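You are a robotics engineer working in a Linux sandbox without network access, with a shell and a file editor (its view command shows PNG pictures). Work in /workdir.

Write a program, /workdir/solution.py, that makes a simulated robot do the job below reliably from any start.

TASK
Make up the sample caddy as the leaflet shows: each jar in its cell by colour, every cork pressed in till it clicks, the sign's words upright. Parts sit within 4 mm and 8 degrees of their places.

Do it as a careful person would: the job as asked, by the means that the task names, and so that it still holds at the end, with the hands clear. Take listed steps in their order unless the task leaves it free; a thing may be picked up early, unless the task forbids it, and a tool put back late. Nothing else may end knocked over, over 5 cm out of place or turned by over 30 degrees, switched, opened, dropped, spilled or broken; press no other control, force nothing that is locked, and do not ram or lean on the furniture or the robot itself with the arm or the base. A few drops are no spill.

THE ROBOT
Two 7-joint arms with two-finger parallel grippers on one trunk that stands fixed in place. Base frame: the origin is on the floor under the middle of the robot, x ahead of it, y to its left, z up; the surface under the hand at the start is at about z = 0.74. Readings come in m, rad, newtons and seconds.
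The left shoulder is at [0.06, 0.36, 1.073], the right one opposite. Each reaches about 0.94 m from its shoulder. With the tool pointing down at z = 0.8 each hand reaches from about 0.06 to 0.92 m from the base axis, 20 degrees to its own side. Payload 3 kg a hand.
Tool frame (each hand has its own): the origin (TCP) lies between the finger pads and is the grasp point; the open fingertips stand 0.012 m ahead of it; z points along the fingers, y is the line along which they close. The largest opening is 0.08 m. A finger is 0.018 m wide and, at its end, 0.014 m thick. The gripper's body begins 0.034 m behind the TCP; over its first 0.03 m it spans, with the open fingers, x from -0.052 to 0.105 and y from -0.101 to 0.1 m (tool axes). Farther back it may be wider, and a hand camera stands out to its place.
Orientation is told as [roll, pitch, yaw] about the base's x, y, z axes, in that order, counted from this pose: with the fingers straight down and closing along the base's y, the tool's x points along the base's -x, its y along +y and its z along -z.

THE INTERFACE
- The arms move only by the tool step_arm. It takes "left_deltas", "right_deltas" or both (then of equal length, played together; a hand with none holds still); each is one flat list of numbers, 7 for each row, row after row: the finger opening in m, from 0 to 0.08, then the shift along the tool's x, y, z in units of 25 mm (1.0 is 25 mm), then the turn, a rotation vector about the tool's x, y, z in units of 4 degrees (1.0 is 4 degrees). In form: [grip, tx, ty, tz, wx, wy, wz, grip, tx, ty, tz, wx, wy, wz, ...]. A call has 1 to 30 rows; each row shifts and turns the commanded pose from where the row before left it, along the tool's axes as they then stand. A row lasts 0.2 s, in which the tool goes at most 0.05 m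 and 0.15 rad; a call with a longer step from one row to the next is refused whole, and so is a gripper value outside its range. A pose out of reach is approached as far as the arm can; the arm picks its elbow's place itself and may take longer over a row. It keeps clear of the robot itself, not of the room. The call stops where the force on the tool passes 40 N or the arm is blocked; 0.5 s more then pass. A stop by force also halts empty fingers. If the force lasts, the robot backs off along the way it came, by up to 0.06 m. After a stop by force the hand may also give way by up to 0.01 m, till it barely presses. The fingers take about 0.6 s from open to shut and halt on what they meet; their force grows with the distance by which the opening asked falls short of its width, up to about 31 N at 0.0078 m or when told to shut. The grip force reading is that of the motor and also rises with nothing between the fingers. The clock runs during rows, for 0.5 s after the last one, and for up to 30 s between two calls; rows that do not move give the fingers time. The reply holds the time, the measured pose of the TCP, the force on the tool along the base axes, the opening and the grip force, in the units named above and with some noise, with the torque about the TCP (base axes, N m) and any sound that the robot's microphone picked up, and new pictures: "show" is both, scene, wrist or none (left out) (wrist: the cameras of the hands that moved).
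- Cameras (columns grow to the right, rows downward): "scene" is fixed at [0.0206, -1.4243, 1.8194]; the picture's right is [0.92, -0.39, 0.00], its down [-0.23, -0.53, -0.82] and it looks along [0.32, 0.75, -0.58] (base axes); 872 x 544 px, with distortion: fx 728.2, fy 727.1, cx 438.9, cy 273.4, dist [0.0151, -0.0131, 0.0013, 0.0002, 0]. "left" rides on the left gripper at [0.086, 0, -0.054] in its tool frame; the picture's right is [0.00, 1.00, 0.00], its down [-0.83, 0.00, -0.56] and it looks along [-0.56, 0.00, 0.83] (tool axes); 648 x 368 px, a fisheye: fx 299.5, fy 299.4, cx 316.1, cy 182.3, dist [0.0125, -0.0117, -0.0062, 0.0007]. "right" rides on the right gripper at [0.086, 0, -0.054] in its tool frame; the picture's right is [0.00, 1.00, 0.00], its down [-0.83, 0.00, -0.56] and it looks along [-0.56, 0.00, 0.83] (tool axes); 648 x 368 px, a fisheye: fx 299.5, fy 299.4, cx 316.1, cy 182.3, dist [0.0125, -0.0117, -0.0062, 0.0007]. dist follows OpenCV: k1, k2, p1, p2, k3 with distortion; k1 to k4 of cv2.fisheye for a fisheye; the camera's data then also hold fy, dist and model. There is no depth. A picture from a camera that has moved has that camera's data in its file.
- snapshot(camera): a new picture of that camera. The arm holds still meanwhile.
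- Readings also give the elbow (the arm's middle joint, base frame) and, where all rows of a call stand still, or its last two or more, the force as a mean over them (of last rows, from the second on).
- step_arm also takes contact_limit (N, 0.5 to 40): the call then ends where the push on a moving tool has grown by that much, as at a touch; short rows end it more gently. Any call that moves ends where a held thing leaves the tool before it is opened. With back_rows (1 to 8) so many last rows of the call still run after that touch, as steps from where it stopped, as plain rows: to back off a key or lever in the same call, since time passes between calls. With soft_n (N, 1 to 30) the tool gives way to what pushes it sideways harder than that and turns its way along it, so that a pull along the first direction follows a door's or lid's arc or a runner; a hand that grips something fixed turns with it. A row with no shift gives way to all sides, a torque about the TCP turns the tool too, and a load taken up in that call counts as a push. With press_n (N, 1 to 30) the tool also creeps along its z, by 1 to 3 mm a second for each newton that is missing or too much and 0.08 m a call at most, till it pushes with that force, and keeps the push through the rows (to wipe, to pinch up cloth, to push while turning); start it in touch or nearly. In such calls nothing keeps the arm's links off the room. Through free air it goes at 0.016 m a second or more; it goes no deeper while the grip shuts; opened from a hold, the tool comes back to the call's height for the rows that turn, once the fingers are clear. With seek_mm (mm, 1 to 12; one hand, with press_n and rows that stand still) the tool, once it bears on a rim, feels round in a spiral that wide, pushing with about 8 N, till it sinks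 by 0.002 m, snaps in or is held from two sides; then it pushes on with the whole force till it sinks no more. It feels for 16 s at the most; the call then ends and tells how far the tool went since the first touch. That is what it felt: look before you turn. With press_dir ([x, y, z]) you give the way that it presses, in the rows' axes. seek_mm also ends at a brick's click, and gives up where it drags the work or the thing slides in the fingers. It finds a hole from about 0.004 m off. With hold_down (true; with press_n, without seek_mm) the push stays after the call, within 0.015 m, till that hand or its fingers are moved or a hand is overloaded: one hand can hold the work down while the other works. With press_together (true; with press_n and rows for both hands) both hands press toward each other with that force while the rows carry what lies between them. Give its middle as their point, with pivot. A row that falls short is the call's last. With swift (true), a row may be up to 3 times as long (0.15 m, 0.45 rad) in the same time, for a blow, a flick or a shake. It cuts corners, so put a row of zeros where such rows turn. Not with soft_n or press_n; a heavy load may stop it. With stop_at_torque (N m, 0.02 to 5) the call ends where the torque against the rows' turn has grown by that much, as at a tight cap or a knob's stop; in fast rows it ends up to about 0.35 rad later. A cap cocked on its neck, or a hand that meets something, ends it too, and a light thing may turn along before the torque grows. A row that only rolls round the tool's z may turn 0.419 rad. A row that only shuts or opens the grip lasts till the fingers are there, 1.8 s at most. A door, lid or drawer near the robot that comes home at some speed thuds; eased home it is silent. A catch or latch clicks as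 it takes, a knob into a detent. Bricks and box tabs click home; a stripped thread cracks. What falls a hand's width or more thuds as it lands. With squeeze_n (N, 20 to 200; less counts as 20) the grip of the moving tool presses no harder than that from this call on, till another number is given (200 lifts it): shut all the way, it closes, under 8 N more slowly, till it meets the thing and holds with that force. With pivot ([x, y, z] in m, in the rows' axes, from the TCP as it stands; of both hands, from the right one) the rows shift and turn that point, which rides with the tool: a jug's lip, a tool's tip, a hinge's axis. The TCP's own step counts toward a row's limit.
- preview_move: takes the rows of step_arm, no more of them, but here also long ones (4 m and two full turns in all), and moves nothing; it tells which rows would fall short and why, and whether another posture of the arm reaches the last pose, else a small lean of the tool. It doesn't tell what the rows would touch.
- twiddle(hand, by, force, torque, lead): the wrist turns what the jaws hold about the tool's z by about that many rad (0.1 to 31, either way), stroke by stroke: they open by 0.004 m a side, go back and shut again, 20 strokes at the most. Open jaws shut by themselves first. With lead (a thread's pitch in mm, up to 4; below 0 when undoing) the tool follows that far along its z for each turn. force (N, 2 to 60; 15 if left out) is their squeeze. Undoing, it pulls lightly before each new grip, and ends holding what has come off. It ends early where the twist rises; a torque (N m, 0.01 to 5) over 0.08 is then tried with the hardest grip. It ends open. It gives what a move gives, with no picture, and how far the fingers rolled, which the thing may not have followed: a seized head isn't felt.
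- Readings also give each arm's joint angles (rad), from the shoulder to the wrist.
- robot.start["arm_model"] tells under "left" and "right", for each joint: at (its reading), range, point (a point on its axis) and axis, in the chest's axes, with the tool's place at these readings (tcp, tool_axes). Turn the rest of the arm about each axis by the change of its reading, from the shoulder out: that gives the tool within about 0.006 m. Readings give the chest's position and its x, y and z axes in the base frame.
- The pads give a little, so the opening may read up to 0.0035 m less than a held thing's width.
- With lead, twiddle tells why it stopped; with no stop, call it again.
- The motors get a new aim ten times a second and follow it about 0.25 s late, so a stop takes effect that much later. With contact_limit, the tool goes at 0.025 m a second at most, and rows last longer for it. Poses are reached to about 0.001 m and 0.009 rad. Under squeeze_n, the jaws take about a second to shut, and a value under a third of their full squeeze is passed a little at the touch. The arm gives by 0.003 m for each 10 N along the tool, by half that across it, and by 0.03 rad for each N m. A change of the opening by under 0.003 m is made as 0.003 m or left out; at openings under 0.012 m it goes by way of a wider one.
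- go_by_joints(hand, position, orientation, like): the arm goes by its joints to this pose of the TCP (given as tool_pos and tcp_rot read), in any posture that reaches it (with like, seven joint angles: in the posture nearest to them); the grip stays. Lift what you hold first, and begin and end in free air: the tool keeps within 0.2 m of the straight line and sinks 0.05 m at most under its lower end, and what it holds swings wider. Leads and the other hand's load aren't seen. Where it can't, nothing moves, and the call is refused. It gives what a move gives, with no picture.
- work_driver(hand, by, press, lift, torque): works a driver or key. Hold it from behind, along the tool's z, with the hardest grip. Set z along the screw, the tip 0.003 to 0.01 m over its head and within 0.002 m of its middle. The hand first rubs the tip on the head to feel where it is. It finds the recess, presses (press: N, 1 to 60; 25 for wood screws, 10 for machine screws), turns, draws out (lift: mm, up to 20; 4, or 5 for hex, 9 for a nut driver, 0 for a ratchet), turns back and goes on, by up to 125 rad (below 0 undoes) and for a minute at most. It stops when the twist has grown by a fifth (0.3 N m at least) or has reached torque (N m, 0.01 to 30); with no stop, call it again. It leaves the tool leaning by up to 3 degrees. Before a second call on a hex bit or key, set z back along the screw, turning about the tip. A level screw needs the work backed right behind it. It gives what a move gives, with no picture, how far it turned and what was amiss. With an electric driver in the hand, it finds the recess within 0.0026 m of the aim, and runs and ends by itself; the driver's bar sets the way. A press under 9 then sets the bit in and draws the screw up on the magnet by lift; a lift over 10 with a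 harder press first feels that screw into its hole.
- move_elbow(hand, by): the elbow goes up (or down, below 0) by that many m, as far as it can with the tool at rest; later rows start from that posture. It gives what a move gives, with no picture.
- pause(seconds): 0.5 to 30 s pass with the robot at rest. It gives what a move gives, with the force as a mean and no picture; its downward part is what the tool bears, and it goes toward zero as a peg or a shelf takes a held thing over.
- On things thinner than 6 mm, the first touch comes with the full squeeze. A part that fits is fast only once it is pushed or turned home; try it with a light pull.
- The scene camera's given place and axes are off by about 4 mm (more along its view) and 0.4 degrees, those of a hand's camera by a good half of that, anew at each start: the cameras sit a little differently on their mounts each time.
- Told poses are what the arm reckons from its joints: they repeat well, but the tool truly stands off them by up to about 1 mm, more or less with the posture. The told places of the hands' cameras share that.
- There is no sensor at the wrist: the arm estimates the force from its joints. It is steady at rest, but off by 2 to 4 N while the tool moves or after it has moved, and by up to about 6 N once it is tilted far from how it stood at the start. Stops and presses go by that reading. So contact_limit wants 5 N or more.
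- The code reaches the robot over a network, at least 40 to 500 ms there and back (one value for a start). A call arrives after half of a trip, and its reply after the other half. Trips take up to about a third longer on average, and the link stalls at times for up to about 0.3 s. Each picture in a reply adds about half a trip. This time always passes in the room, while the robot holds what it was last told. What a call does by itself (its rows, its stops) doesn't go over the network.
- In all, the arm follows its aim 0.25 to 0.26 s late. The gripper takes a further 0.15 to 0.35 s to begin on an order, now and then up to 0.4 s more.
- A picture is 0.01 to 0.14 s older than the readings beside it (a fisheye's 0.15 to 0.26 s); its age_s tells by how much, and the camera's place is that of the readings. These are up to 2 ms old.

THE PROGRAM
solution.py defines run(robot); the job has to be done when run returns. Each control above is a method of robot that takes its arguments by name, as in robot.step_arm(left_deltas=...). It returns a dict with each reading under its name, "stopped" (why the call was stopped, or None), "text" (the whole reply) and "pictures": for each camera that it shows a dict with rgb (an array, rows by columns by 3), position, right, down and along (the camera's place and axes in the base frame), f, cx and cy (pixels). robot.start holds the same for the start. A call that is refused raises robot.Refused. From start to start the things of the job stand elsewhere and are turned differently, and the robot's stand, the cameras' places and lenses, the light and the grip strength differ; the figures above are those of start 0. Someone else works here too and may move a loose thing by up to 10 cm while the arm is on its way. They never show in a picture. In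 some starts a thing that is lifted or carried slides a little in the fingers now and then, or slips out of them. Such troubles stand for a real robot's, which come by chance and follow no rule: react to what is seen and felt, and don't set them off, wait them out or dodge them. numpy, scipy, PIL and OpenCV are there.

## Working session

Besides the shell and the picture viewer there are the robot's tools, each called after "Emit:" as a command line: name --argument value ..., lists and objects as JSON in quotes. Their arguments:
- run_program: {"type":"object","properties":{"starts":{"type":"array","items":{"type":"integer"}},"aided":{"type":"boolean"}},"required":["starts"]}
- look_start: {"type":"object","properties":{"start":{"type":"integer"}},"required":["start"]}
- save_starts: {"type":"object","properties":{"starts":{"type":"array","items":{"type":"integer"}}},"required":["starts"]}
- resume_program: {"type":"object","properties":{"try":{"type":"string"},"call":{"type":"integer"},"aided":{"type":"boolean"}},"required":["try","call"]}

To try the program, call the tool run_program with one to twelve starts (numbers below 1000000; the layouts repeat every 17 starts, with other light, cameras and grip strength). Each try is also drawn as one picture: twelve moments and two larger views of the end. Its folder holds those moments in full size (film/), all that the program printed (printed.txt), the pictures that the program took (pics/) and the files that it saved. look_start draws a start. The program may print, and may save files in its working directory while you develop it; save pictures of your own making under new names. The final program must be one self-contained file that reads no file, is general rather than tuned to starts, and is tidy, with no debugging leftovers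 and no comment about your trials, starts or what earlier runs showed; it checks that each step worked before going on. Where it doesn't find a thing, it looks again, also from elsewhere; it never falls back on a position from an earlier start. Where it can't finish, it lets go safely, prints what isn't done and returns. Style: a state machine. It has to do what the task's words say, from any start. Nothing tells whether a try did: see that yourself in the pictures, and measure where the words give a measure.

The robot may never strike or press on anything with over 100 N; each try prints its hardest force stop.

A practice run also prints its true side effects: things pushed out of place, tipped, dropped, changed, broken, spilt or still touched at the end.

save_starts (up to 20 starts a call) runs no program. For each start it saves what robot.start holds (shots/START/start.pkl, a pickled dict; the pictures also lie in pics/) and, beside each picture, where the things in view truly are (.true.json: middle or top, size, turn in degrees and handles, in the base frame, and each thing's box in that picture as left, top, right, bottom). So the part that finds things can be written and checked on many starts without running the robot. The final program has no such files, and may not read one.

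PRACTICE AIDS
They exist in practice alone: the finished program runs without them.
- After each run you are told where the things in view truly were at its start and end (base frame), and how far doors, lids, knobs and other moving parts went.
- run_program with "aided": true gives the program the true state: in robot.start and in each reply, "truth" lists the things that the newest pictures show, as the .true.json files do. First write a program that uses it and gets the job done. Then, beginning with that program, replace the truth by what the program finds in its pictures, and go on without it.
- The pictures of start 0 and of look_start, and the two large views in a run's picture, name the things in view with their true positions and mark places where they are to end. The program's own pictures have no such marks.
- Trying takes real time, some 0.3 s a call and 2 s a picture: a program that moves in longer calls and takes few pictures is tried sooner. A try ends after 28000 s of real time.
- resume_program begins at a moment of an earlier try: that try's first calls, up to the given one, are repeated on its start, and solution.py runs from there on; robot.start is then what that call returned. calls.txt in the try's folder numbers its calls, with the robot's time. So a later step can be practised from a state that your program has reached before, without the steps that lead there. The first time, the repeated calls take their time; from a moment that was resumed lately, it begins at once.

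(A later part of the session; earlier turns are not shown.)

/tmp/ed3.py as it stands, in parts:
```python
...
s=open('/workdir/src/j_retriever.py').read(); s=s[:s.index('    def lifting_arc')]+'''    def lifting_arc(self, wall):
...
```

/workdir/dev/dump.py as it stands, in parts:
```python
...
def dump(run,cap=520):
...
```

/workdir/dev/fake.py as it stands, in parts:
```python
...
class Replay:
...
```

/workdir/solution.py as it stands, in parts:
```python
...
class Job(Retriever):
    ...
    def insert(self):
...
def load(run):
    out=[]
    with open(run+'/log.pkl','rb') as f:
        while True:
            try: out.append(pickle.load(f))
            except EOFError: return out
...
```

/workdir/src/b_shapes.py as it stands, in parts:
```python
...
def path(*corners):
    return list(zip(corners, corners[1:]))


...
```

View /workdir/v/a.png

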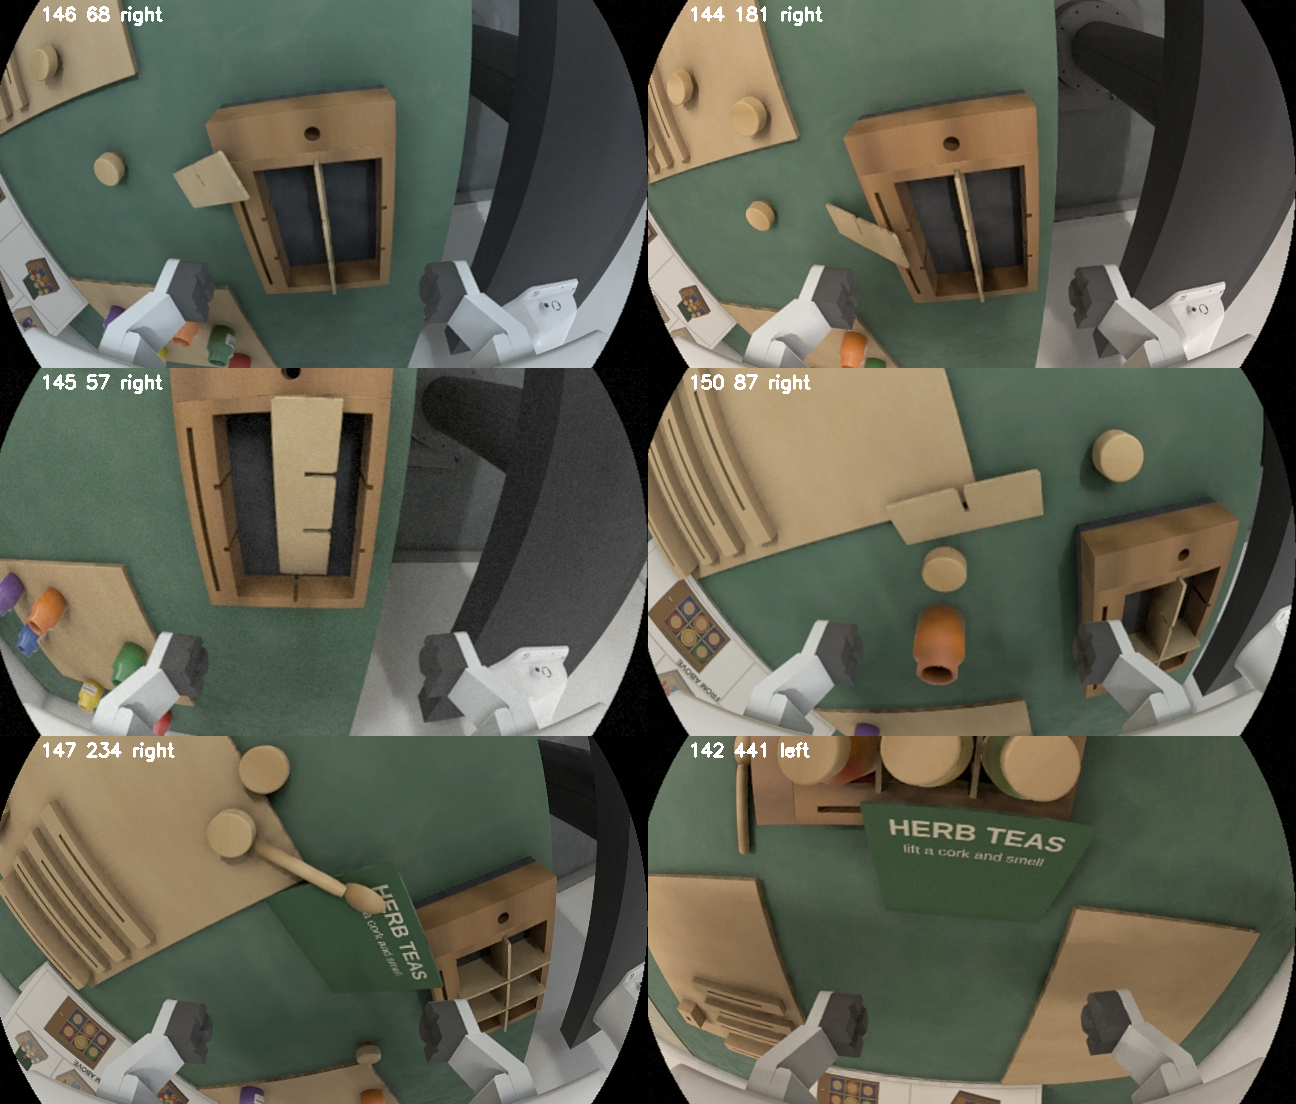

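```bash
cd /workdir/dev; cat fal.py; cat t76.py; cat fake.py; cat rec.py; grep -l "toy_" *.py; cat ../src/d_vision.py
```

```text
exec(open('/workdir/dev/t60.py').read().split("if __name__")[0])
def tpose_of(t,shape,sign=1):
    return shift(*t['centre'])@turn(Z,t['yaw'])@turn(X,sign*t['tilt'])@shift(0,0,-shape.height/2)
def build():
    out=[]
    for c in cases():
        if not c['close']: continue
        wide=pics(c['run'],c['wide']); close=pics(c['run'],c['close']); L=_cache['L']; T={}
        for l in L[:c['close']+1]:
            for t in l[2].get('truth',[]):
                if t['name']=='sample caddy': T['caddy']=t
        first={t['name']:t for l in L[:5] for t in l[2].get('truth',[])}
        log=open('/workdir/runs/'+c['run']+'/log.txt').read().split('DATA '+c['name']+' wide')[0]
        m=[m for m in re.finditer(r'settle [\d.]+ \[(\S+) (\S+) 748.0\] tilt 0.0 yaw (\S+)',log)][-1]
        others=[(CADDY,shift(*T['caddy']['centre'][:2],TABLE)@turn(Z,T['caddy']['yaw'])),(RACK,shift(float(m.group(1))/1e3,float(m.group(2))/1e3,BOARD)@turn(Z,float(m.group(3))))]
        now=L[c['close']][2]['truth']+L[c['wide']][2]['truth']; seen=[]
        for t in now:
            if 'divider' in t['name'] and t['tilt']<2 and not any(np.linalg.norm(np.subtract(t['centre'],s))<.005 for s in seen+[c['truth']['centre']]):
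                sh=LONG_DIVIDER if 'long' in t['name'] else SHORT_DIVIDER; others.append((sh,tpose_of(t,sh))); seen.append(t['centre'])
        def pk(v): return (v.picture,inverse(v.told)@v.camera,v.gains,[(round(1000*2*(s.boxes[3][:,1].max()*-1)),p) for s,p in v.blockers])
        names={CADDY:'CADDY',RACK:'RACK',LONG_DIVIDER:'LONG_DIVIDER',SHORT_DIVIDER:'SHORT_DIVIDER'}
        out.append(dict(c,widev=[pk(v) for v in wide],closev=[pk(v) for v in close],others=[(names[s],p) for s,p in others]))
    pickle.dump(out,open('/workdir/data/fallen.pkl','wb'))
def data():
    for c in pickle.load(open('/workdir/data/fallen.pkl','rb')):
        for k in('widev','closev'): c[k]=[View(p,m,g,[(hand_shape(w),q) for w,q in b]) for p,m,g,b in c[k]]
        c['others']=[(globals()[n],p) for n,p in c['others']]
        c['shape']={'long':LONG_DIVIDER,'firs':SHORT_DIVIDER,'seco':SHORT_DIVIDER,'spoo':SPOON,'sign':SIGN}[c['name'][:4]]
        yield c
def err(c,pose):
    t=c['truth']; s=c['shape']; d=(apply(pose,s.centre)-t['centre'])*1000
    yaw=heading(pose[:3,0]) if s is not SPOON else heading(pose[:3,2])+90
    return 'd [%5.1f %5.1f %5.1f] tilt %3.0f/%3d yaw %4.1f top>%4.0f'%(*d,angle(pose[:3,2],Z),t['tilt'],wrapped(2*(yaw-t['yaw']))/2,heading(pose[:3,2]))

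def more():
    """cases from the resumed try 026"""
    L=load('/workdir/runs/026_start120'); M=mounts_of('026_start120'); out=[]
    rack=shift(.835,-.122,BOARD)@turn(Z,-90)
    for n,spot in ((85,(.39,.388)),(94,(.40,.18)),(101,(.40,.14)),(104,(.40,.09)),(113,(.40,.22)),(106,(.393,.048))):
        vs=[views_of(L[i-62][2],M)[0] for i in (n-1,n)]; T={t['name']:t for i in (n-1,n) for t in L[i-62][2]['truth']}
        others=[('CADDY',shift(.40,.018,TABLE)@turn(Z,-90.3)),('RACK',rack)]
        pk=lambda v:(v.picture,inverse(v.told)@v.camera,v.gains,[(round(1000*2*(s.boxes[3][:,1].max()*-1)),p) for s,p in v.blockers])
        out.append(dict(run='026_%d'%n,name='sign',spot=np.r_[spot,.76],truth=T['header sign'],widev=[pk(v) for v in vs],closev=[pk(v) for v in vs],others=others))
    old=[c for c in pickle.load(open('/workdir/data/fallen.pkl','rb')) if not c['run'].startswith('026')]
    pickle.dump(old+out,open('/workdir/data/fallen.pkl','wb'))
exec(open('/workdir/dev/fal.py').read())
k,n=map(int,sys.argv[2].split('/'))
for i,c in enumerate(data()):
    if i%n!=k or not re.search(sys.argv[1],c['run'][-3:]+c['name']): continue
    t0=time.process_time(); sh=c['shape']; s,p=best(find_fallen(sh,[],np.r_[c['spot'][:2],.76],.1,c['widev'],c['others'])); t1=time.process_time()
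    if p is None: print(i,c['run'][-3:],c['name'][:5],'none',c['truth']['centre'],c['spot']); continue
    s2,p2=best(find_fallen(sh,[p],apply(p,sh.centre),.033,c['closev'],c['others']))
    print(i,c['run'][-3:],c['name'][:5],'%.2f'%s,err(c,p),'| %.2f'%s2,p2 is not None and err(c,p2),'%.0fs+%.0f'%(t1-t0,time.process_time()-t1),flush=True)
"""dev: a kinematic stand-in that replays recorded survey pictures, to catch errors before a run"""
import sys; sys.path.insert(0,'/workdir/dev')
from rec import load,unpack
class Done(BaseException): pass
class Replay:
    class Refused(Exception): pass
    def __init__(s,run,upto=None):
        s.L=load(run); s.start=unpack(s.L[0][2]); s.n=0; s.upto=upto or len(s.L)-1
    def __getattr__(s,name):
        def call(**kw):
            if s.n>=s.upto: raise Done()
            s.n+=1; n,k,r,t=s.L[s.n]
            if n!=name: print('replay diverged at',s.n,n,name); raise Done()
            if 'refused' in r: raise s.Refused(r['refused'])
            return unpack(r)
        return call
def replay(run,upto=None,src=None,extra=None,logfile='/tmp/replay.txt'):
    g={'__name__':'sol'}; src=src or '/workdir/solution.py'
    exec(compile(open(src).read(),src,'exec'),g)
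    if extra: extra(g)
    try: g['run'](Replay(run,upto),logfile)
    except Done: pass
    return g
"""dev only: records replies so that a run can be replayed offline"""
import pickle, time, cv2, numpy as np
def pack(r):
    r=dict(r)
    if r.get('pictures'):
        r['pictures']={k:{**v,'rgb':cv2.imencode('.png',np.asarray(v['rgb']),[cv2.IMWRITE_PNG_COMPRESSION,1])[1]} for k,v in r['pictures'].items()}
    return r
def unpack(r):
    r=dict(r)
    if r.get('pictures'):
        r['pictures']={k:{**v,'rgb':cv2.imdecode(v['rgb'],1)} for k,v in r['pictures'].items()}
    return r
class Rec:
    def __init__(s,robot,resume=None):
        s._old=[]; start=robot.start
        if resume:
            s._old=[l for l in load(resume[0]) if 'refused' not in l[2]][:resume[1]+1]; start=unpack(s._old[0][2])
        s._r=robot; s.start=start; s.Refused=robot.Refused; s._f=open('log.pkl','wb'); s.n=0; s.last=start; s.diverged=[]
        pickle.dump(('start',{},pack(start),time.time()),s._f); s._f.flush()
    def __getattr__(s,name):
        f=getattr(s._r,name)
        def call(**kw):
            if s.n+1<len(s._old):
                s.n+=1; l=s._old[s.n]; pickle.dump(l,s._f); s._old[s.n]=None
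                for k,v in kw.items():
                    if k.endswith('deltas') and (len(v)!=len(l[1].get(k,[])) or np.abs(np.subtract(v,l[1][k])).max()>.02): s.diverged.append(s.n); print('diverged',s.n) if len(s.diverged)<3 else 0
                s.last=unpack(l[2]); return s.last
            try: r=f(**kw)
            except s.Refused as e:
                pickle.dump((name,kw,{'refused':str(e)},time.time()),s._f); s._f.flush(); raise
            s.n+=1; s.last=r
            pickle.dump((name,kw,pack(r),time.time()),s._f); s._f.flush()
            return r
        return call
def load(run):
    out=[]
    with open(run+'/log.pkl','rb') as f:
        while True:
            try: out.append(pickle.load(f))
            except EOFError: return out
t73.py
toy.py
toy_make.py
# ------------------------------------------------------------------ seeing

def sample(image, pixels, method=cv2.INTER_LINEAR):
    """An image's values at pixels given as an array of rows by columns by two."""
    return cv2.remap(image, np.ascontiguousarray(pixels, np.float32), None, method)


def white_balance(picture):
    """The gains that give the table top, which fills much of the picture, its known colour."""
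    pixels = cv2.blur(np.asarray(picture["rgb"], np.float32), (5, 5))[::4, ::4].reshape(-1, 3)
    casts = np.log(pixels[(pixels[:, 1] > 25) & (pixels[:, 1] < 170)] / TABLE_COLOUR + 0.01)
    casts -= casts[:, 1:2]
    cast = np.zeros(3)
    for reach in (0.18, 0.12, 0.08, 0.06):
        alike = np.linalg.norm(casts - cast, axis=1) < reach
        cast = np.median(casts[alike], axis=0) if alike.sum() > 100 else cast
    return np.exp(-cast).astype(np.float32)


class View:
    """One picture of a hand camera. `blockers` are the (shape, pose) pairs of the hands and their loads."""

    def __init__(self, picture, mount, gains, blockers):
        self.picture, self.rgb, self.gains = picture, np.asarray(picture["rgb"]), gains
        axes = Rotation.from_matrix(np.array([picture[k] for k in ("right", "down", "along")]).T)
        self.told = frame(picture["position"], axes.as_matrix())
        self.camera = self.told @ mount
        self.focal = np.array([picture["f"], picture["fy"]])
        self.middle = np.array([picture["cx"], picture["cy"]])
        self.distortion = picture["dist"]
        self.blockers = blockers

    @property
    def eye(self):
        return origin(self.camera)

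    def shrunk(self, point, pixel=0.001):
        """The picture with pixels of a given size at a point; rounded edges look crisp in it."""
        scale = min(1.0, np.linalg.norm(point - self.eye) / (pixel * self.focal[0]))
        (f, fy), (cx, cy) = self.focal * scale, (self.middle + 0.5) * scale - 0.5
        rgb = cv2.resize(self.rgb, None, fx=scale, fy=scale, interpolation=cv2.INTER_AREA)
        return View(dict(self.picture, rgb=rgb, f=f, fy=fy, cx=cx, cy=cy),
                    inverse(self.told) @ self.camera, self.gains, self.blockers)

    def project(self, points):
        local = (points - self.eye) @ self.camera[:3, :3]
        out = np.hypot(local[..., 0], local[..., 1]) + 1e-12
        off_axis = np.minimum(np.arctan2(out, local[..., 2]), 1.3)
        bent = off_axis * np.polyval([*self.distortion[::-1], 1], off_axis ** 2)
        return local[..., :2] * (bent / out)[..., None] * self.focal + self.middle

    def linearised(self, points):
        """The pixels of points, and how they move with a shift (point, base axis, pixel axis)."""
        pixels = self.project(points[:, None] + np.vstack([np.zeros(3), 1e-4 * np.eye(3)]))
        return pixels[:, 0], (pixels[:, 1:] - pixels[:, :1]) / 1e-4

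    def shows(self, points, others=(), own=None):
        """Which points lie in the lens's circle with no hand or other thing before them."""
        half = np.array(self.rgb.shape[1::-1]) / 2
        off = self.project(points) - half
        shown = (abs(off) < half - 4).all(1) & (np.linalg.norm(off, axis=1) < 0.93 * half[0])
        blockers = [(shape, pose) for shape, pose in self.blockers if shape is not own]
        for things, margin in ((blockers, 0.002), (others, 0.0)):
            for shape, pose in things:
                if shown.any():
                    back = inverse(pose)
                    shown[shown] = ~shape.hides(apply(back, points[shown]), apply(back, self.eye), margin)
        return shown

    def edges_of(self, shape, pose, others=()):
        """The shape's visible edge points, with pixels, pixel shifts and normals in the picture."""
        points, directions = shape.outline(apply(inverse(pose), self.eye))
        points, directions = apply(pose, points), directions @ pose[:3, :3].T
        shown = self.shows(points, others, shape)
        pixels, shifts = self.linearised(points[shown])
        along = unit(np.einsum("pa,pab->pb", directions[shown], shifts))
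        return points[shown], pixels, shifts, np.c_[-along[:, 1], along[:, 0]]

    def smooth(self):
        return cv2.GaussianBlur(self.rgb * self.gains, (0, 0), 0.7)

    def edge_field(self):
        """Cosine and sine of twice the gradient's direction, fading where the picture is flat."""
        light = np.log(self.smooth + 25)
        dx, dy = (cv2.Sobel(light, -1, *order, scale=1 / 8) for order in ((1, 0), (0, 1)))
        tensor = np.dstack([(dx * dx).sum(2), (dy * dy).sum(2), (dx * dy).sum(2)])
        xx, yy, xy = cv2.split(cv2.GaussianBlur(tensor, (0, 0), 0.7))
        return np.dstack([xx - yy, 2 * xy]) / (xx + yy + 0.018 ** 2)[..., None]

    def has_colour(self, points, colour):
        middle, width, saturation, value = COLOURS[colour]
        found = sample(self.smooth, self.project(points)) / 255
        h, s, v = cv2.split(cv2.cvtColor(found, cv2.COLOR_RGB2HSV))
        return ((abs(wrapped(h - middle)) <= width) & (s >= saturation[0]) & (s <= saturation[1])
                & (v >= value[0]) & (v <= value[1]))

    def busy(self):
        return cv2.GaussianBlur(np.linalg.norm(self.edge_field, axis=2), (0, 0), 2)

    def edge_strength(self, points):
        return sample(self.busy, self.project(points))

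    def nearest_edges(self, pixels, normals, reach):
        """How far along its normal the picture's edge lies from each pixel, and its contrast."""
        steps = np.arange(-reach - 1.5, reach + 1.6, 0.25)
        profile = sample(self.smooth, pixels[:, None] + normals[:, None] * steps[:, None], cv2.INTER_CUBIC)
        contrast = np.linalg.norm(profile[:, 6:] - profile[:, :-6], axis=2)
        before, here, after = contrast[:, :-2], contrast[:, 1:-1], contrast[:, 2:]
        steps = steps[4:-4]
        merit = np.sqrt(here) * np.exp(-0.5 * (steps / reach) ** 2) * (here >= before) * (here > after)
        pick = np.arange(len(pixels)), merit.argmax(1)
        bend = np.minimum(before[pick] - 2 * here[pick] + after[pick], -1e-6)
        return steps[pick[1]] + 0.125 * (before[pick] - after[pick]) / bend, here[pick] * (merit[pick] > 0)


def match(shape, pose, views, offsets=np.zeros((1, 3)), others=()):
    """How well the pictures show the shape's edges, from 0 to 1, for each offset of the pose."""
    total, count = np.zeros(len(offsets)), 0
    for view in views:
        _, pixels, shifts, normals = view.edges_of(shape, pose, others)
        if len(pixels):
            spots = pixels + (offsets @ shifts.transpose(1, 0, 2).reshape(3, -1)).reshape(len(offsets), -1, 2)
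            wanted = np.c_[normals[:, 0] ** 2 - normals[:, 1] ** 2, 2 * normals.prod(1)]
            total += sample(view.edge_field, spots).reshape(len(offsets), -1) @ wanted.ravel()
            count += len(pixels)
    return total / (count + 10)


def search(shape, poses, views, offsets, others=()):
    """The best (match, pose) among the poses, each tried at all the offsets."""
    best = -1.0, poses[0]
    for pose in poses:
        scores = match(shape, pose, views, offsets, others)
        if scores.max() > best[0]:
            best = scores.max(), moved(pose, offsets[scores.argmax()])
    return best


def edge_equations(shape, pose, view, others, reach):
    """Points, pixel misses and the misses' gradients, weighted against stray edges."""
    points, pixels, shifts, normals = view.edges_of(shape, pose, others)
    if not len(points):
        return points, np.zeros(0), points
    miss, contrast = view.nearest_edges(pixels, normals, reach)
    weight = np.clip(contrast / 25 - 0.15, 0, 1) / np.sqrt(1 + (miss / (0.3 * reach)) ** 2) / reach
    return points, miss * weight, np.einsum("pab,pb->pa", shifts, normals) * weight[:, None]


def turned(shape, pose, axis, degrees):
    middle = frame(apply(pose, shape.centre))
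    return middle @ turn(axis, degrees) @ inverse(middle) @ pose


def twisted(pose, about, twist):
    """The pose after a shift and a turn that are given in the frame `about`."""
    return about @ frame(twist[:3], rotation(twist[3:])) @ inverse(about) @ pose


def twist_rows(points, gradients, about):
    axes = about[:3, :3]
    return np.hstack([gradients @ axes, np.cross(points - origin(about), gradients) @ axes])


def fit(shape, pose, views, freedom, axes=np.eye(3), others=(), reaches=(4, 3, 2, 2, 1.5, 1.5)):
    """Lays the shape's edges on those of the pictures.

    `freedom` tells how far the shape may shift along and turn about `axes`.
    """
    spread = np.r_[freedom[:3], np.radians(freedom[3:])]
    start, gone = pose, np.zeros(6)
    about = frame(apply(pose, shape.centre), axes)
    for reach in reaches:
        points, misses, gradients = (np.concatenate(part) for part in zip(
            *(edge_equations(shape, pose, view, others, reach) for view in views)))
        rows = twist_rows(points, gradients, about) * spread
        gone += np.linalg.solve(rows.T @ rows + np.eye(6), rows.T @ misses - gone)
        pose = twisted(start, about, gone * spread)
    return pose


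def fit_mount(shape, pose, views):
    """How a camera sits off its told place, from its pictures of one shape that lies flat."""
    spread = np.r_[0.004, 0.004, 0, 0, 0, 0.05, [0.003] * 3, [0.005] * 3]
    start, about, gone = pose, frame(origin(pose)), np.zeros(12)
    for view in views:
        view.camera = view.told
    poses = [turned(shape, pose, Z, degrees) for degrees in (-1, 0, 1)]
    offsets = [origin(search(shape, poses, [view], grid([0.009] * 3, 0.001))[1]) - origin(pose) for view in views]
    rows = np.vstack([np.c_[X, Y, -view.told[:3, :3]] for view in views])
    shifts = [0, 1, 6, 7, 8]
    gone[shifts] = np.linalg.lstsq(rows, np.concatenate(offsets), rcond=None)[0] / spread[shifts]
    for reach in (6, 4, 3, 2, 2, 1.5, 1.5, 1.5):
        pose = twisted(start, about, (gone * spread)[:6])
        mount = twisted(np.eye(4), np.eye(4), (gone * spread)[6:])
        rows, misses = [], []
        for view in views:
            view.camera = view.told @ mount
            points, miss, gradients = edge_equations(shape, pose, view, (), reach)
            rows.append(np.hstack([twist_rows(points, gradients, about),
                                   -twist_rows(points, gradients, view.camera)]) * spread)
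            misses.append(miss)
        rows = np.vstack(rows)
        gone += np.linalg.solve(rows.T @ rows + np.eye(12), rows.T @ np.concatenate(misses) - gone)
    return mount, pose


def ground_map(views, measure, height, area):
    """Spots 5 mm apart over an area (x0, x1, y0, y1), and a measure's mean over the pictures."""
    xs, ys = np.arange(*area[:2], 0.005), np.arange(*area[2:], 0.005)
    spots = np.stack(np.meshgrid(xs, ys, [height], indexing="ij"), -1)[:, :, 0]
    votes, weights = np.zeros(spots.shape[:2]), np.zeros(spots.shape[:2])
    for view in views:
        steepness = unit(view.eye - spots)[..., 2]
        weight = steepness ** 4 * (steepness > 0.55)
        weight[weight > 0] *= view.shows(spots[weight > 0])
        votes += weight * measure(view, spots)
        weights += weight
    return spots, votes / (weights + 0.01)


def colour_map(views, colour, height, area):
    return ground_map(views, lambda view, spots: view.has_colour(spots, colour), height, area)


def peaks(spots, share, size, count, least):
    """The spots about which a patch of that size is richest, the best first."""
    share = cv2.GaussianBlur(share, (0, 0), size / 0.015)
    found = []
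    while len(found) < count and share.max() > least:
        found.append(spots.reshape(-1, 3)[share.argmax()])
        share[np.linalg.norm(spots - found[-1], axis=2) < size] = 0
    return found


def best_views(views, point, count=3):
    """The pictures that show a point from nearest by."""
    around = point + grid((0.02, 0.02, 0), 0.02)
    merit = [view.shows(around).mean() / np.linalg.norm(view.eye - point) ** 2 for view in views]
    return [views[i] for i in np.argsort(merit)[::-1][:count] if merit[i] >= 0.3 * max(merit)]
```

```bash
cd /workdir/dev; cp ../solution.py /tmp/sol029.py; cat toy_make.py; cat > dump29.py <<'EOF'
import sys,pickle,os,copy; sys.path.insert(0,'/workdir/dev')
from fake import *; from rec import pack
import numpy as np
def one(start,upto):
    run='/workdir/runs/029_start%d'%start; out=[]
    g={'__name__':'sol'}; exec(compile(open('/tmp/sol029.py').read(),'sol','exec'),g)
    os.makedirs('/tmp/w%d'%start,exist_ok=True); os.chdir('/tmp/w%d'%start)
    R=Replay(run,upto); S=g['Scene']; f=S.see_fallen
    def sf(s,part,views,spot,reach):
        j=g['_J'][0]; inv=g['inverse']
        pk=lambda v:(dict(v.picture,rgb=None),g['cv2'].imencode('.png',v.rgb)[1],inv(v.told)@v.camera,v.gains,[(round(1000*2*(b.boxes[3][:,1].max()*-1)),p) for b,p in v.blockers if len(getattr(b,'boxes',[]))>5])
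        T=[t for n in (R.n-1,R.n) for t in R.L[n][2].get('truth',[])]
        out.append(dict(start=start,n=R.n,name=part.name,views=[pk(v) for v in views],spot=spot,reach=reach,truth=T,sure=part.sure,
            parts={p.name:(p.pose,p.sure,p.stage.name,p.in_rack is not None) for p in s.parts},corks=[c.pose for c in s.loose_corks],caddy=s.caddy.pose,rack=s.rack.pose,
            leaflet=s.leaflet.pose,boards=s.boards,area=s.area,reply={k:v for k,v in j.rig.reply.items() if k not in('pictures','truth')},aims=[a.aim for a in j.rig.arms],
            loads=[(a.load and a.load.name,a.hold) for a in j.rig.arms]))
        return f(s,part,views,spot,reach)
    S.see_fallen=sf
    try: g['run'](R)
    except Done: pass
    j=g['_J'][0]
    pickle.dump(dict(start=R.L[0][2],spots=g['colour_map'](j.scene.overview,'table',.748,(0.32,0.66,-0.55,0.55)),cases=out),open('/workdir/data/f29_%d.pkl'%start,'wb')); print(start,len(out),R.n,flush=True)
for a in sys.argv[1:]: one(*map(int,a.split(':')))
EOF
(python3 dump29.py 144:183 145:58 146:69 150:101 141:335 148:326 > /tmp/d1.txt 2>&1 &) ; (python3 dump29.py 147:236 151:176 140:386 142:442 143:416 149:403 > /tmp/d2.txt 2>&1 &) ; sleep 5; cat ../src/b_shapes.py ../src/a_geom.py
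```

```text
"""dev: the planning alone, on a kinematic robot whose world does what the program expects"""
import sys, pickle, time, os; sys.path.insert(0,'/workdir/dev')
from fake import Replay
from rec import unpack
import glob
exec(compile(''.join(open(f).read() for f in sorted(glob.glob('/workdir/src/[a-z]_*.py'))),'src','exec'),globals())
def scene_of(run):
    f='/workdir/data/toy_%s.pkl'%run
    if not os.path.exists(f):
        j=Job(Replay('/workdir/runs/'+run)); j.survey(); j.bring_caddy(); j.calibrate(); j.fetch_rack(); s=j.scene
        s.see_corks(s.overview)
        pickle.dump(dict(reply={**j.rig.reply,'pictures':None},start=j.rig.robot.L[0][2],aims=[a.aim for a in j.rig.arms],area=s.area,caddy=s.caddy.pose,rack=s.rack.pose,leaflet=s.leaflet.pose,boards=s.boards,jars={c:t.pose for c,t in s.jars.items()},corks=[c.pose for c in s.loose_corks],
            spots=colour_map(s.overview,'table',TABLE+.008,(0.32,0.66,-0.55,0.55))),open(f,'wb'))
    return pickle.load(open(f,'rb'))
for r in sys.argv[1:]:
    try: scene_of(r); print(r,flush=True)
    except Trouble as t: print(r,t,flush=True)
# ------------------------------------------------------------------ shapes

def box(xs, ys, zs):
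    return np.array([sorted(xs), sorted(ys), sorted(zs)], float).T


def path(*corners):
    return list(zip(corners, corners[1:]))


def rectangle(xs, ys, z):
    (x0, x1), (y0, y1) = xs, ys
    return path((x0, y0, z), (x1, y0, z), (x1, y1, z), (x0, y1, z), (x0, y0, z))


def box_edges(solid):
    """The top rim and the upright edges of a box that stands on something."""
    xs, ys, (bottom, top) = solid.T
    return rectangle(xs, ys, top) + [((x, y, bottom), (x, y, top)) for x in xs for y in ys]


def circle(x, y, z, radius):
    return path(*[(x + radius * math.cos(a), y + radius * math.sin(a), z)
                  for a in np.linspace(0, 2 * math.pi, 17)])


def along_lines(lines, step):
    """Points spread over straight lines, and the direction of the line at each."""
    points, directions = [np.zeros((0, 3))], [np.zeros((0, 3))]
    for start, end in np.array(lines, float).reshape(-1, 2, 3):
        count = max(1, round(np.linalg.norm(end - start) / step))
        points.append(start + np.outer(np.arange(1, count + 1) / (count + 1), end - start))
        directions.append(np.tile(unit(end - start), (count, 1)))
    return np.vstack(points), np.vstack(directions)


class Blocks:
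    """A shape made of boxes, with the straight edges that show in a picture."""

    def __init__(self, boxes, lines=(), step=0.005):
        self.boxes = np.array(boxes)
        self.points, self.directions = along_lines(lines, step)
        low, high = self.boxes[:, 0].min(0), self.boxes[:, 1].max(0)
        self.centre, self.radius = (low + high) / 2, np.linalg.norm(high - low) / 2

    def skin(self):
        wires = sum((box_edges(b) + rectangle(*b.T[:2], b[0, 2]) for b in self.boxes), [])
        return np.vstack([along_lines(wires, 0.012)[0], [start for start, _ in wires]])

    def outline(self, eye):
        shown = ~self.hides(self.points, eye, -0.0002)
        return self.points[shown], self.directions[shown]

    def hides(self, points, eye, margin):
        rays = (eye - points)[:, None] + 1e-12
        low = (self.boxes[:, 0] - margin - points[:, None]) / rays
        high = (self.boxes[:, 1] + margin - points[:, None]) / rays
        enter, leave = np.minimum(low, high).max(2), np.maximum(low, high).min(2)
        return ((enter < leave) & (leave > 0) & (leave < 1)).any(1)

    def distance(self, points):
        out = np.maximum(self.boxes[:, 0] - points[:, None], points[:, None] - self.boxes[:, 1])
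        return (np.linalg.norm(np.maximum(out, 0), axis=2) + np.minimum(out.max(2), 0)).min(1)


class Plate(Blocks):
    """A thin plate that stands on its long edge, along x; it shows its rim, or edge-on both faces."""

    def __init__(self, length, height, bevel=0.0):
        self.length, self.height = length, height
        super().__init__([box((-length / 2, length / 2), (-0.0015, 0.0015), (0, height))])
        self.centre = np.array([0, 0, height / 2])
        rim = path(*[(x * length / 2, 0, z * height)
                     for x, z in ((-1, 0), (1, 0), (1, 1), (-1, 1), (-1, 0))])
        self.points, self.directions = along_lines(rim, 0.003)
        self.normals = np.cross(Y, self.directions)
        self.corners = Blocks(self.boxes, [((x, 0.001, max(z, bevel)), (x, -0.001, max(z, bevel)))
                                           for (x, _, z), _ in rim], 0.0002)

    def outline(self, eye):
        side = 0.0015 * Y * np.sign(eye[1])
        facing = ((eye - self.points) * self.normals).sum(1, keepdims=True) > 0
        points = self.points + np.where(facing, -side, side)
        if abs(eye[1]) > 0.01:
            return points, self.directions
        facing = facing[:, 0]
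        corners, across = self.corners.outline(eye)
        return (np.vstack([self.points[facing] + 0.0015 * Y, self.points[facing] - 0.0015 * Y, corners]),
                np.vstack([self.directions[facing]] * 2 + [across]))


class Figure(Blocks):
    """How a flat thing shows when it lies: its rim in several pieces, and lines along which it is marked or plain.

    All are given as chains of (x, z) corners.
    """

    def __init__(self, thickness, pieces, marked, plain):
        def lines(chains):
            return [line for chain in chains for line in path(*[(x, 0, z) for x, z in chain])]

        x, _, z = np.reshape(lines(sum(pieces, [])), (-1, 3)).T
        solid = box((x.min(), x.max()), (-thickness / 2, thickness / 2), (0, z.max()))
        super().__init__([solid], lines(sum(pieces, [])), 0.003)
        self.pieces = [Figure(thickness, [piece], [], []) for piece in pieces] if pieces[1:] else []
        self.marked, self.plain = (along_lines(lines(chains), 0.003)[0] for chains in (marked, plain))

    def outline(self, eye):
        return self.points, self.directions


class Lathe:
    """A round shape about z, given by its profile and the rings (radius, height) that show."""

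    def __init__(self, profile, rings, step=0.003):
        self.radii, self.heights = np.array(profile, float).T
        self.height, self.width = self.heights[-1], 2 * self.radii.max()
        self.centre = np.array([0, 0, self.height / 2])
        self.radius = math.hypot(self.height, self.width) / 2
        flank, slope = along_lines(path(*[(r, 0, z) for r, z in profile]), step)
        steep = slope[:, 2] > 0.6
        self.flank, self.slope = flank[steep], slope[steep]
        spots = np.array([(r, z, a) for r, z in rings
                          for a in np.arange(0, 2 * math.pi - 1e-6, 2 * math.pi / round(5 * r / step))])
        r, z, a = spots.T
        self.points = np.c_[r * np.cos(a), r * np.sin(a), z]
        self.directions = np.c_[-np.sin(a), np.cos(a), 0 * a]
        self.skin = np.array([start for r, z in profile for start, _ in circle(0, 0, z, r)])

    def outline(self, eye):
        (r, _, z), (dr, _, dz) = self.flank.T, self.slope.T
        cosine = (r + dr / dz * (eye[2] - z)) / (math.hypot(eye[0], eye[1]) + 1e-9)
        r, z, dr, dz, cosine = (np.tile(v[abs(cosine) < 0.9], 2) for v in (r, z, dr, dz, cosine))
        a = math.atan2(eye[1], eye[0]) + np.arccos(cosine) * np.repeat([1, -1], len(r) // 2)
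        points = np.vstack([self.points, np.c_[r * np.cos(a), r * np.sin(a), z]])
        directions = np.vstack([self.directions, np.c_[dr * np.cos(a), dr * np.sin(a), dz]])
        shown = ~self.hides(points, eye, -0.0003)
        return points[shown], directions[shown]

    def hides(self, points, eye, margin):
        rays = unit(eye - points)
        nearest = ((self.centre - points) * rays).sum(1, keepdims=True)
        steps = np.maximum(nearest - self.radius, 0) + self.radius * np.linspace(0.04, 2, 20)
        probes = points[:, None] + steps[..., None] * rays[:, None]
        return (self.distance(probes) < margin).any(1)

    def distance(self, points):
        z = points[..., 2]
        out = np.hypot(points[..., 0], points[..., 1]) - np.interp(z, self.heights, self.radii)
        beyond = np.maximum(-z, z - self.height)
        return np.where((out > 0) & (beyond > 0), np.hypot(out, beyond), np.maximum(out, beyond))


def lowest(bodies):
    return min(apply(pose, shape.skin)[:, 2].min() for shape, pose in bodies)


def gap(body, others):
    """The least distance between a (shape, pose) pair and other such pairs, 0.05 m at most."""
    shape, pose = body
    least = 0.05
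    for other, other_pose in others:
        relative = inverse(pose) @ other_pose
        if shape.distance(apply(relative, other.centre)[None])[0] < other.radius + least:
            least = min(least, shape.distance(apply(relative, other.skin)).min(),
                        other.distance(apply(inverse(relative), shape.skin)).min())
    return least


"""Makes up the sample caddy as the leaflet shows it.

The job is a state machine (class Job): survey the table, bring the caddy within reach
of both arms, then put in the dividers, the jars, the corks, the spoon and the sign.
Things are found by laying their known edges over the pictures of the hand cameras.
Poses are 4 x 4 matrices in the base frame; lengths are in m, angles in degrees unless
they belong to a rotation vector or a joint.
"""
import collections
import contextlib
import copy
import enum
import functools
import itertools
import math

import cv2
import numpy as np
from scipy.optimize import minimize
from scipy.spatial.transform import Rotation

cv2.setNumThreads(1)


# ------------------------------------------------------------------ poses

X, Y, Z = np.eye(3)


def unit(vectors):
    vectors = np.asarray(vectors, float)
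    return vectors / (np.linalg.norm(vectors, axis=-1, keepdims=True) + 1e-12)


def rotation(vector):
    return cv2.Rodrigues(np.asarray(vector, float))[0]


def rotation_vector(matrix):
    return Rotation.from_matrix(matrix).as_rotvec()


def frame(position=(0, 0, 0), axes=np.eye(3)):
    pose = np.eye(4)
    pose[:3, :3], pose[:3, 3] = axes, position
    return pose


def shift(x, y, z):
    return frame((x, y, z))


def turn(axis, degrees):
    return frame(axes=rotation(np.asarray(axis) * math.radians(degrees)))


def inverse(pose):
    return frame(-pose[:3, :3].T @ pose[:3, 3], pose[:3, :3].T)


def apply(pose, points):
    return np.asarray(points, float) @ pose[:3, :3].T + pose[:3, 3]


def origin(pose):
    return pose[:3, 3]


def moved(pose, offset):
    return frame(origin(pose) + offset, pose[:3, :3])


def placed(pose, position):
    return frame(position, pose[:3, :3])


def levelled(pose, height):
    """The pose set flat at a height."""
    return shift(*origin(pose)[:2], height) @ turn(Z, heading(pose[:3, 0]))


def swing_between(a, b):
    """The least turn that takes one direction to another."""
    return turn(unit(np.cross(a, b)), angle(a, b))


def heading(vector):
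    return math.degrees(math.atan2(vector[1], vector[0]))


def angle(a, b):
    return math.degrees(math.acos(np.clip(unit(a) @ unit(b), -1, 1)))


def wrapped(degrees):
    return (degrees + 180) % 360 - 180


def grid(reach, step):
    """Offsets that fill a box of the given half sizes."""
    lines = [np.arange(-round(r / step), round(r / step) + 1) * step for r in reach]
    return np.stack(np.meshgrid(*lines, indexing="ij"), -1).reshape(-1, 3)


def tool_pose(position, yaw=0.0, lean=0.0, toward=0.0):
    """The fingers point down, turned by yaw, their tips then swung toward a heading."""
    swing = turn(Z, toward) @ turn(Y, -lean) @ turn(Z, -toward)
    return placed(swing @ turn(Z, yaw) @ turn(Y, 180), position)
```

```bash
cd /workdir; cat /tmp/d1.txt /tmp/d2.txt | tail -30; ls -la data | tail -30; wc -l src/*.py; nproc; ps aux | grep python | head
```

```text
drwxr-xr-x 15 agent agent      4096 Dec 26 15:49 ..
-rw-r--r--  1 agent agent   5743049 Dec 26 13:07 013_start1.pkl
-rw-r--r--  1 agent agent   8643309 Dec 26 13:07 013_start16.pkl
-rw-r--r--  1 agent agent   4770625 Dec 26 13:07 013_start2.pkl
-rw-r--r--  1 agent agent   4949485 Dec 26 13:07 013_start3.pkl
-rw-r--r--  1 agent agent  35002687 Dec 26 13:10 014_start34.pkl
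-rw-r--r--  1 agent agent  43394689 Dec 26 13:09 014_start35.pkl
-rw-r--r--  1 agent agent  25661072 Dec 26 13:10 014_start38.pkl
-rw-r--r--  1 agent agent  35057004 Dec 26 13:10 014_start40.pkl
-rw-r--r--  1 agent agent  43543267 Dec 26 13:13 014_start41.pkl
-rw-r--r--  1 agent agent  18828343 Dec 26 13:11 014_start42.pkl
-rw-r--r--  1 agent agent  51585402 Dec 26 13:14 014_start44.pkl
-rw-r--r--  1 agent agent  37269993 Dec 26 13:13 014_start45.pkl
-rw-r--r--  1 agent agent  41464893 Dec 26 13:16 014_start46.pkl
-rw-r--r--  1 agent agent  18486247 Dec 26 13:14 014_start47.pkl
-rw-r--r--  1 agent agent  50498377 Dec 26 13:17 014_start48.pkl
-rw-r--r--  1 agent agent  34099168 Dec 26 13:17 014_start49.pkl
-rw-r--r--  1 agent agent 100329096 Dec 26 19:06 fallen.pkl
-rw-r--r--  1 agent agent  39996279 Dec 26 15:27 hov.pkl
-rw-r--r--  1 agent agent   1651150 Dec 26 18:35 toy_019_start120.pkl
-rw-r--r--  1 agent agent   1792481 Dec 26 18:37 toy_019_start121.pkl
-rw-r--r--  1 agent agent   1912601 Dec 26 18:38 toy_019_start122.pkl
-rw-r--r--  1 agent agent   1768982 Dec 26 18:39 toy_019_start123.pkl
-rw-r--r--  1 agent agent   1872434 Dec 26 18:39 toy_019_start124.pkl
-rw-r--r--  1 agent agent   1810013 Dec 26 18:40 toy_019_start126.pkl
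-rw-r--r--  1 agent agent   1836589 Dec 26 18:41 toy_019_start128.pkl
-rw-r--r--  1 agent agent   1828298 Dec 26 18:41 toy_019_start130.pkl
-rw-r--r--  1 agent agent   1748120 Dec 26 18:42 toy_019_start131.pkl
-rw-r--r--  1 agent agent   1779805 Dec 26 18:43 toy_019_start133.pkl
-rw-r--r--  1 agent agent   1802595 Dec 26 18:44 toy_019_start135.pkl
   110 src/a_geom.py
   170 src/b_shapes.py
   137 src/c_parts.py
   244 src/d_vision.py
   227 src/e_find.py
   316 src/f_arm.py
   106 src/g_plan.py
   167 src/h_scene.py
   418 src/i_worker.py
   181 src/j_retriever.py
   479 src/k_job.py
  2555 total
2
agent    13267  0.0  0.0   4320  2652 ?        S    21:33   0:00 grep python
```

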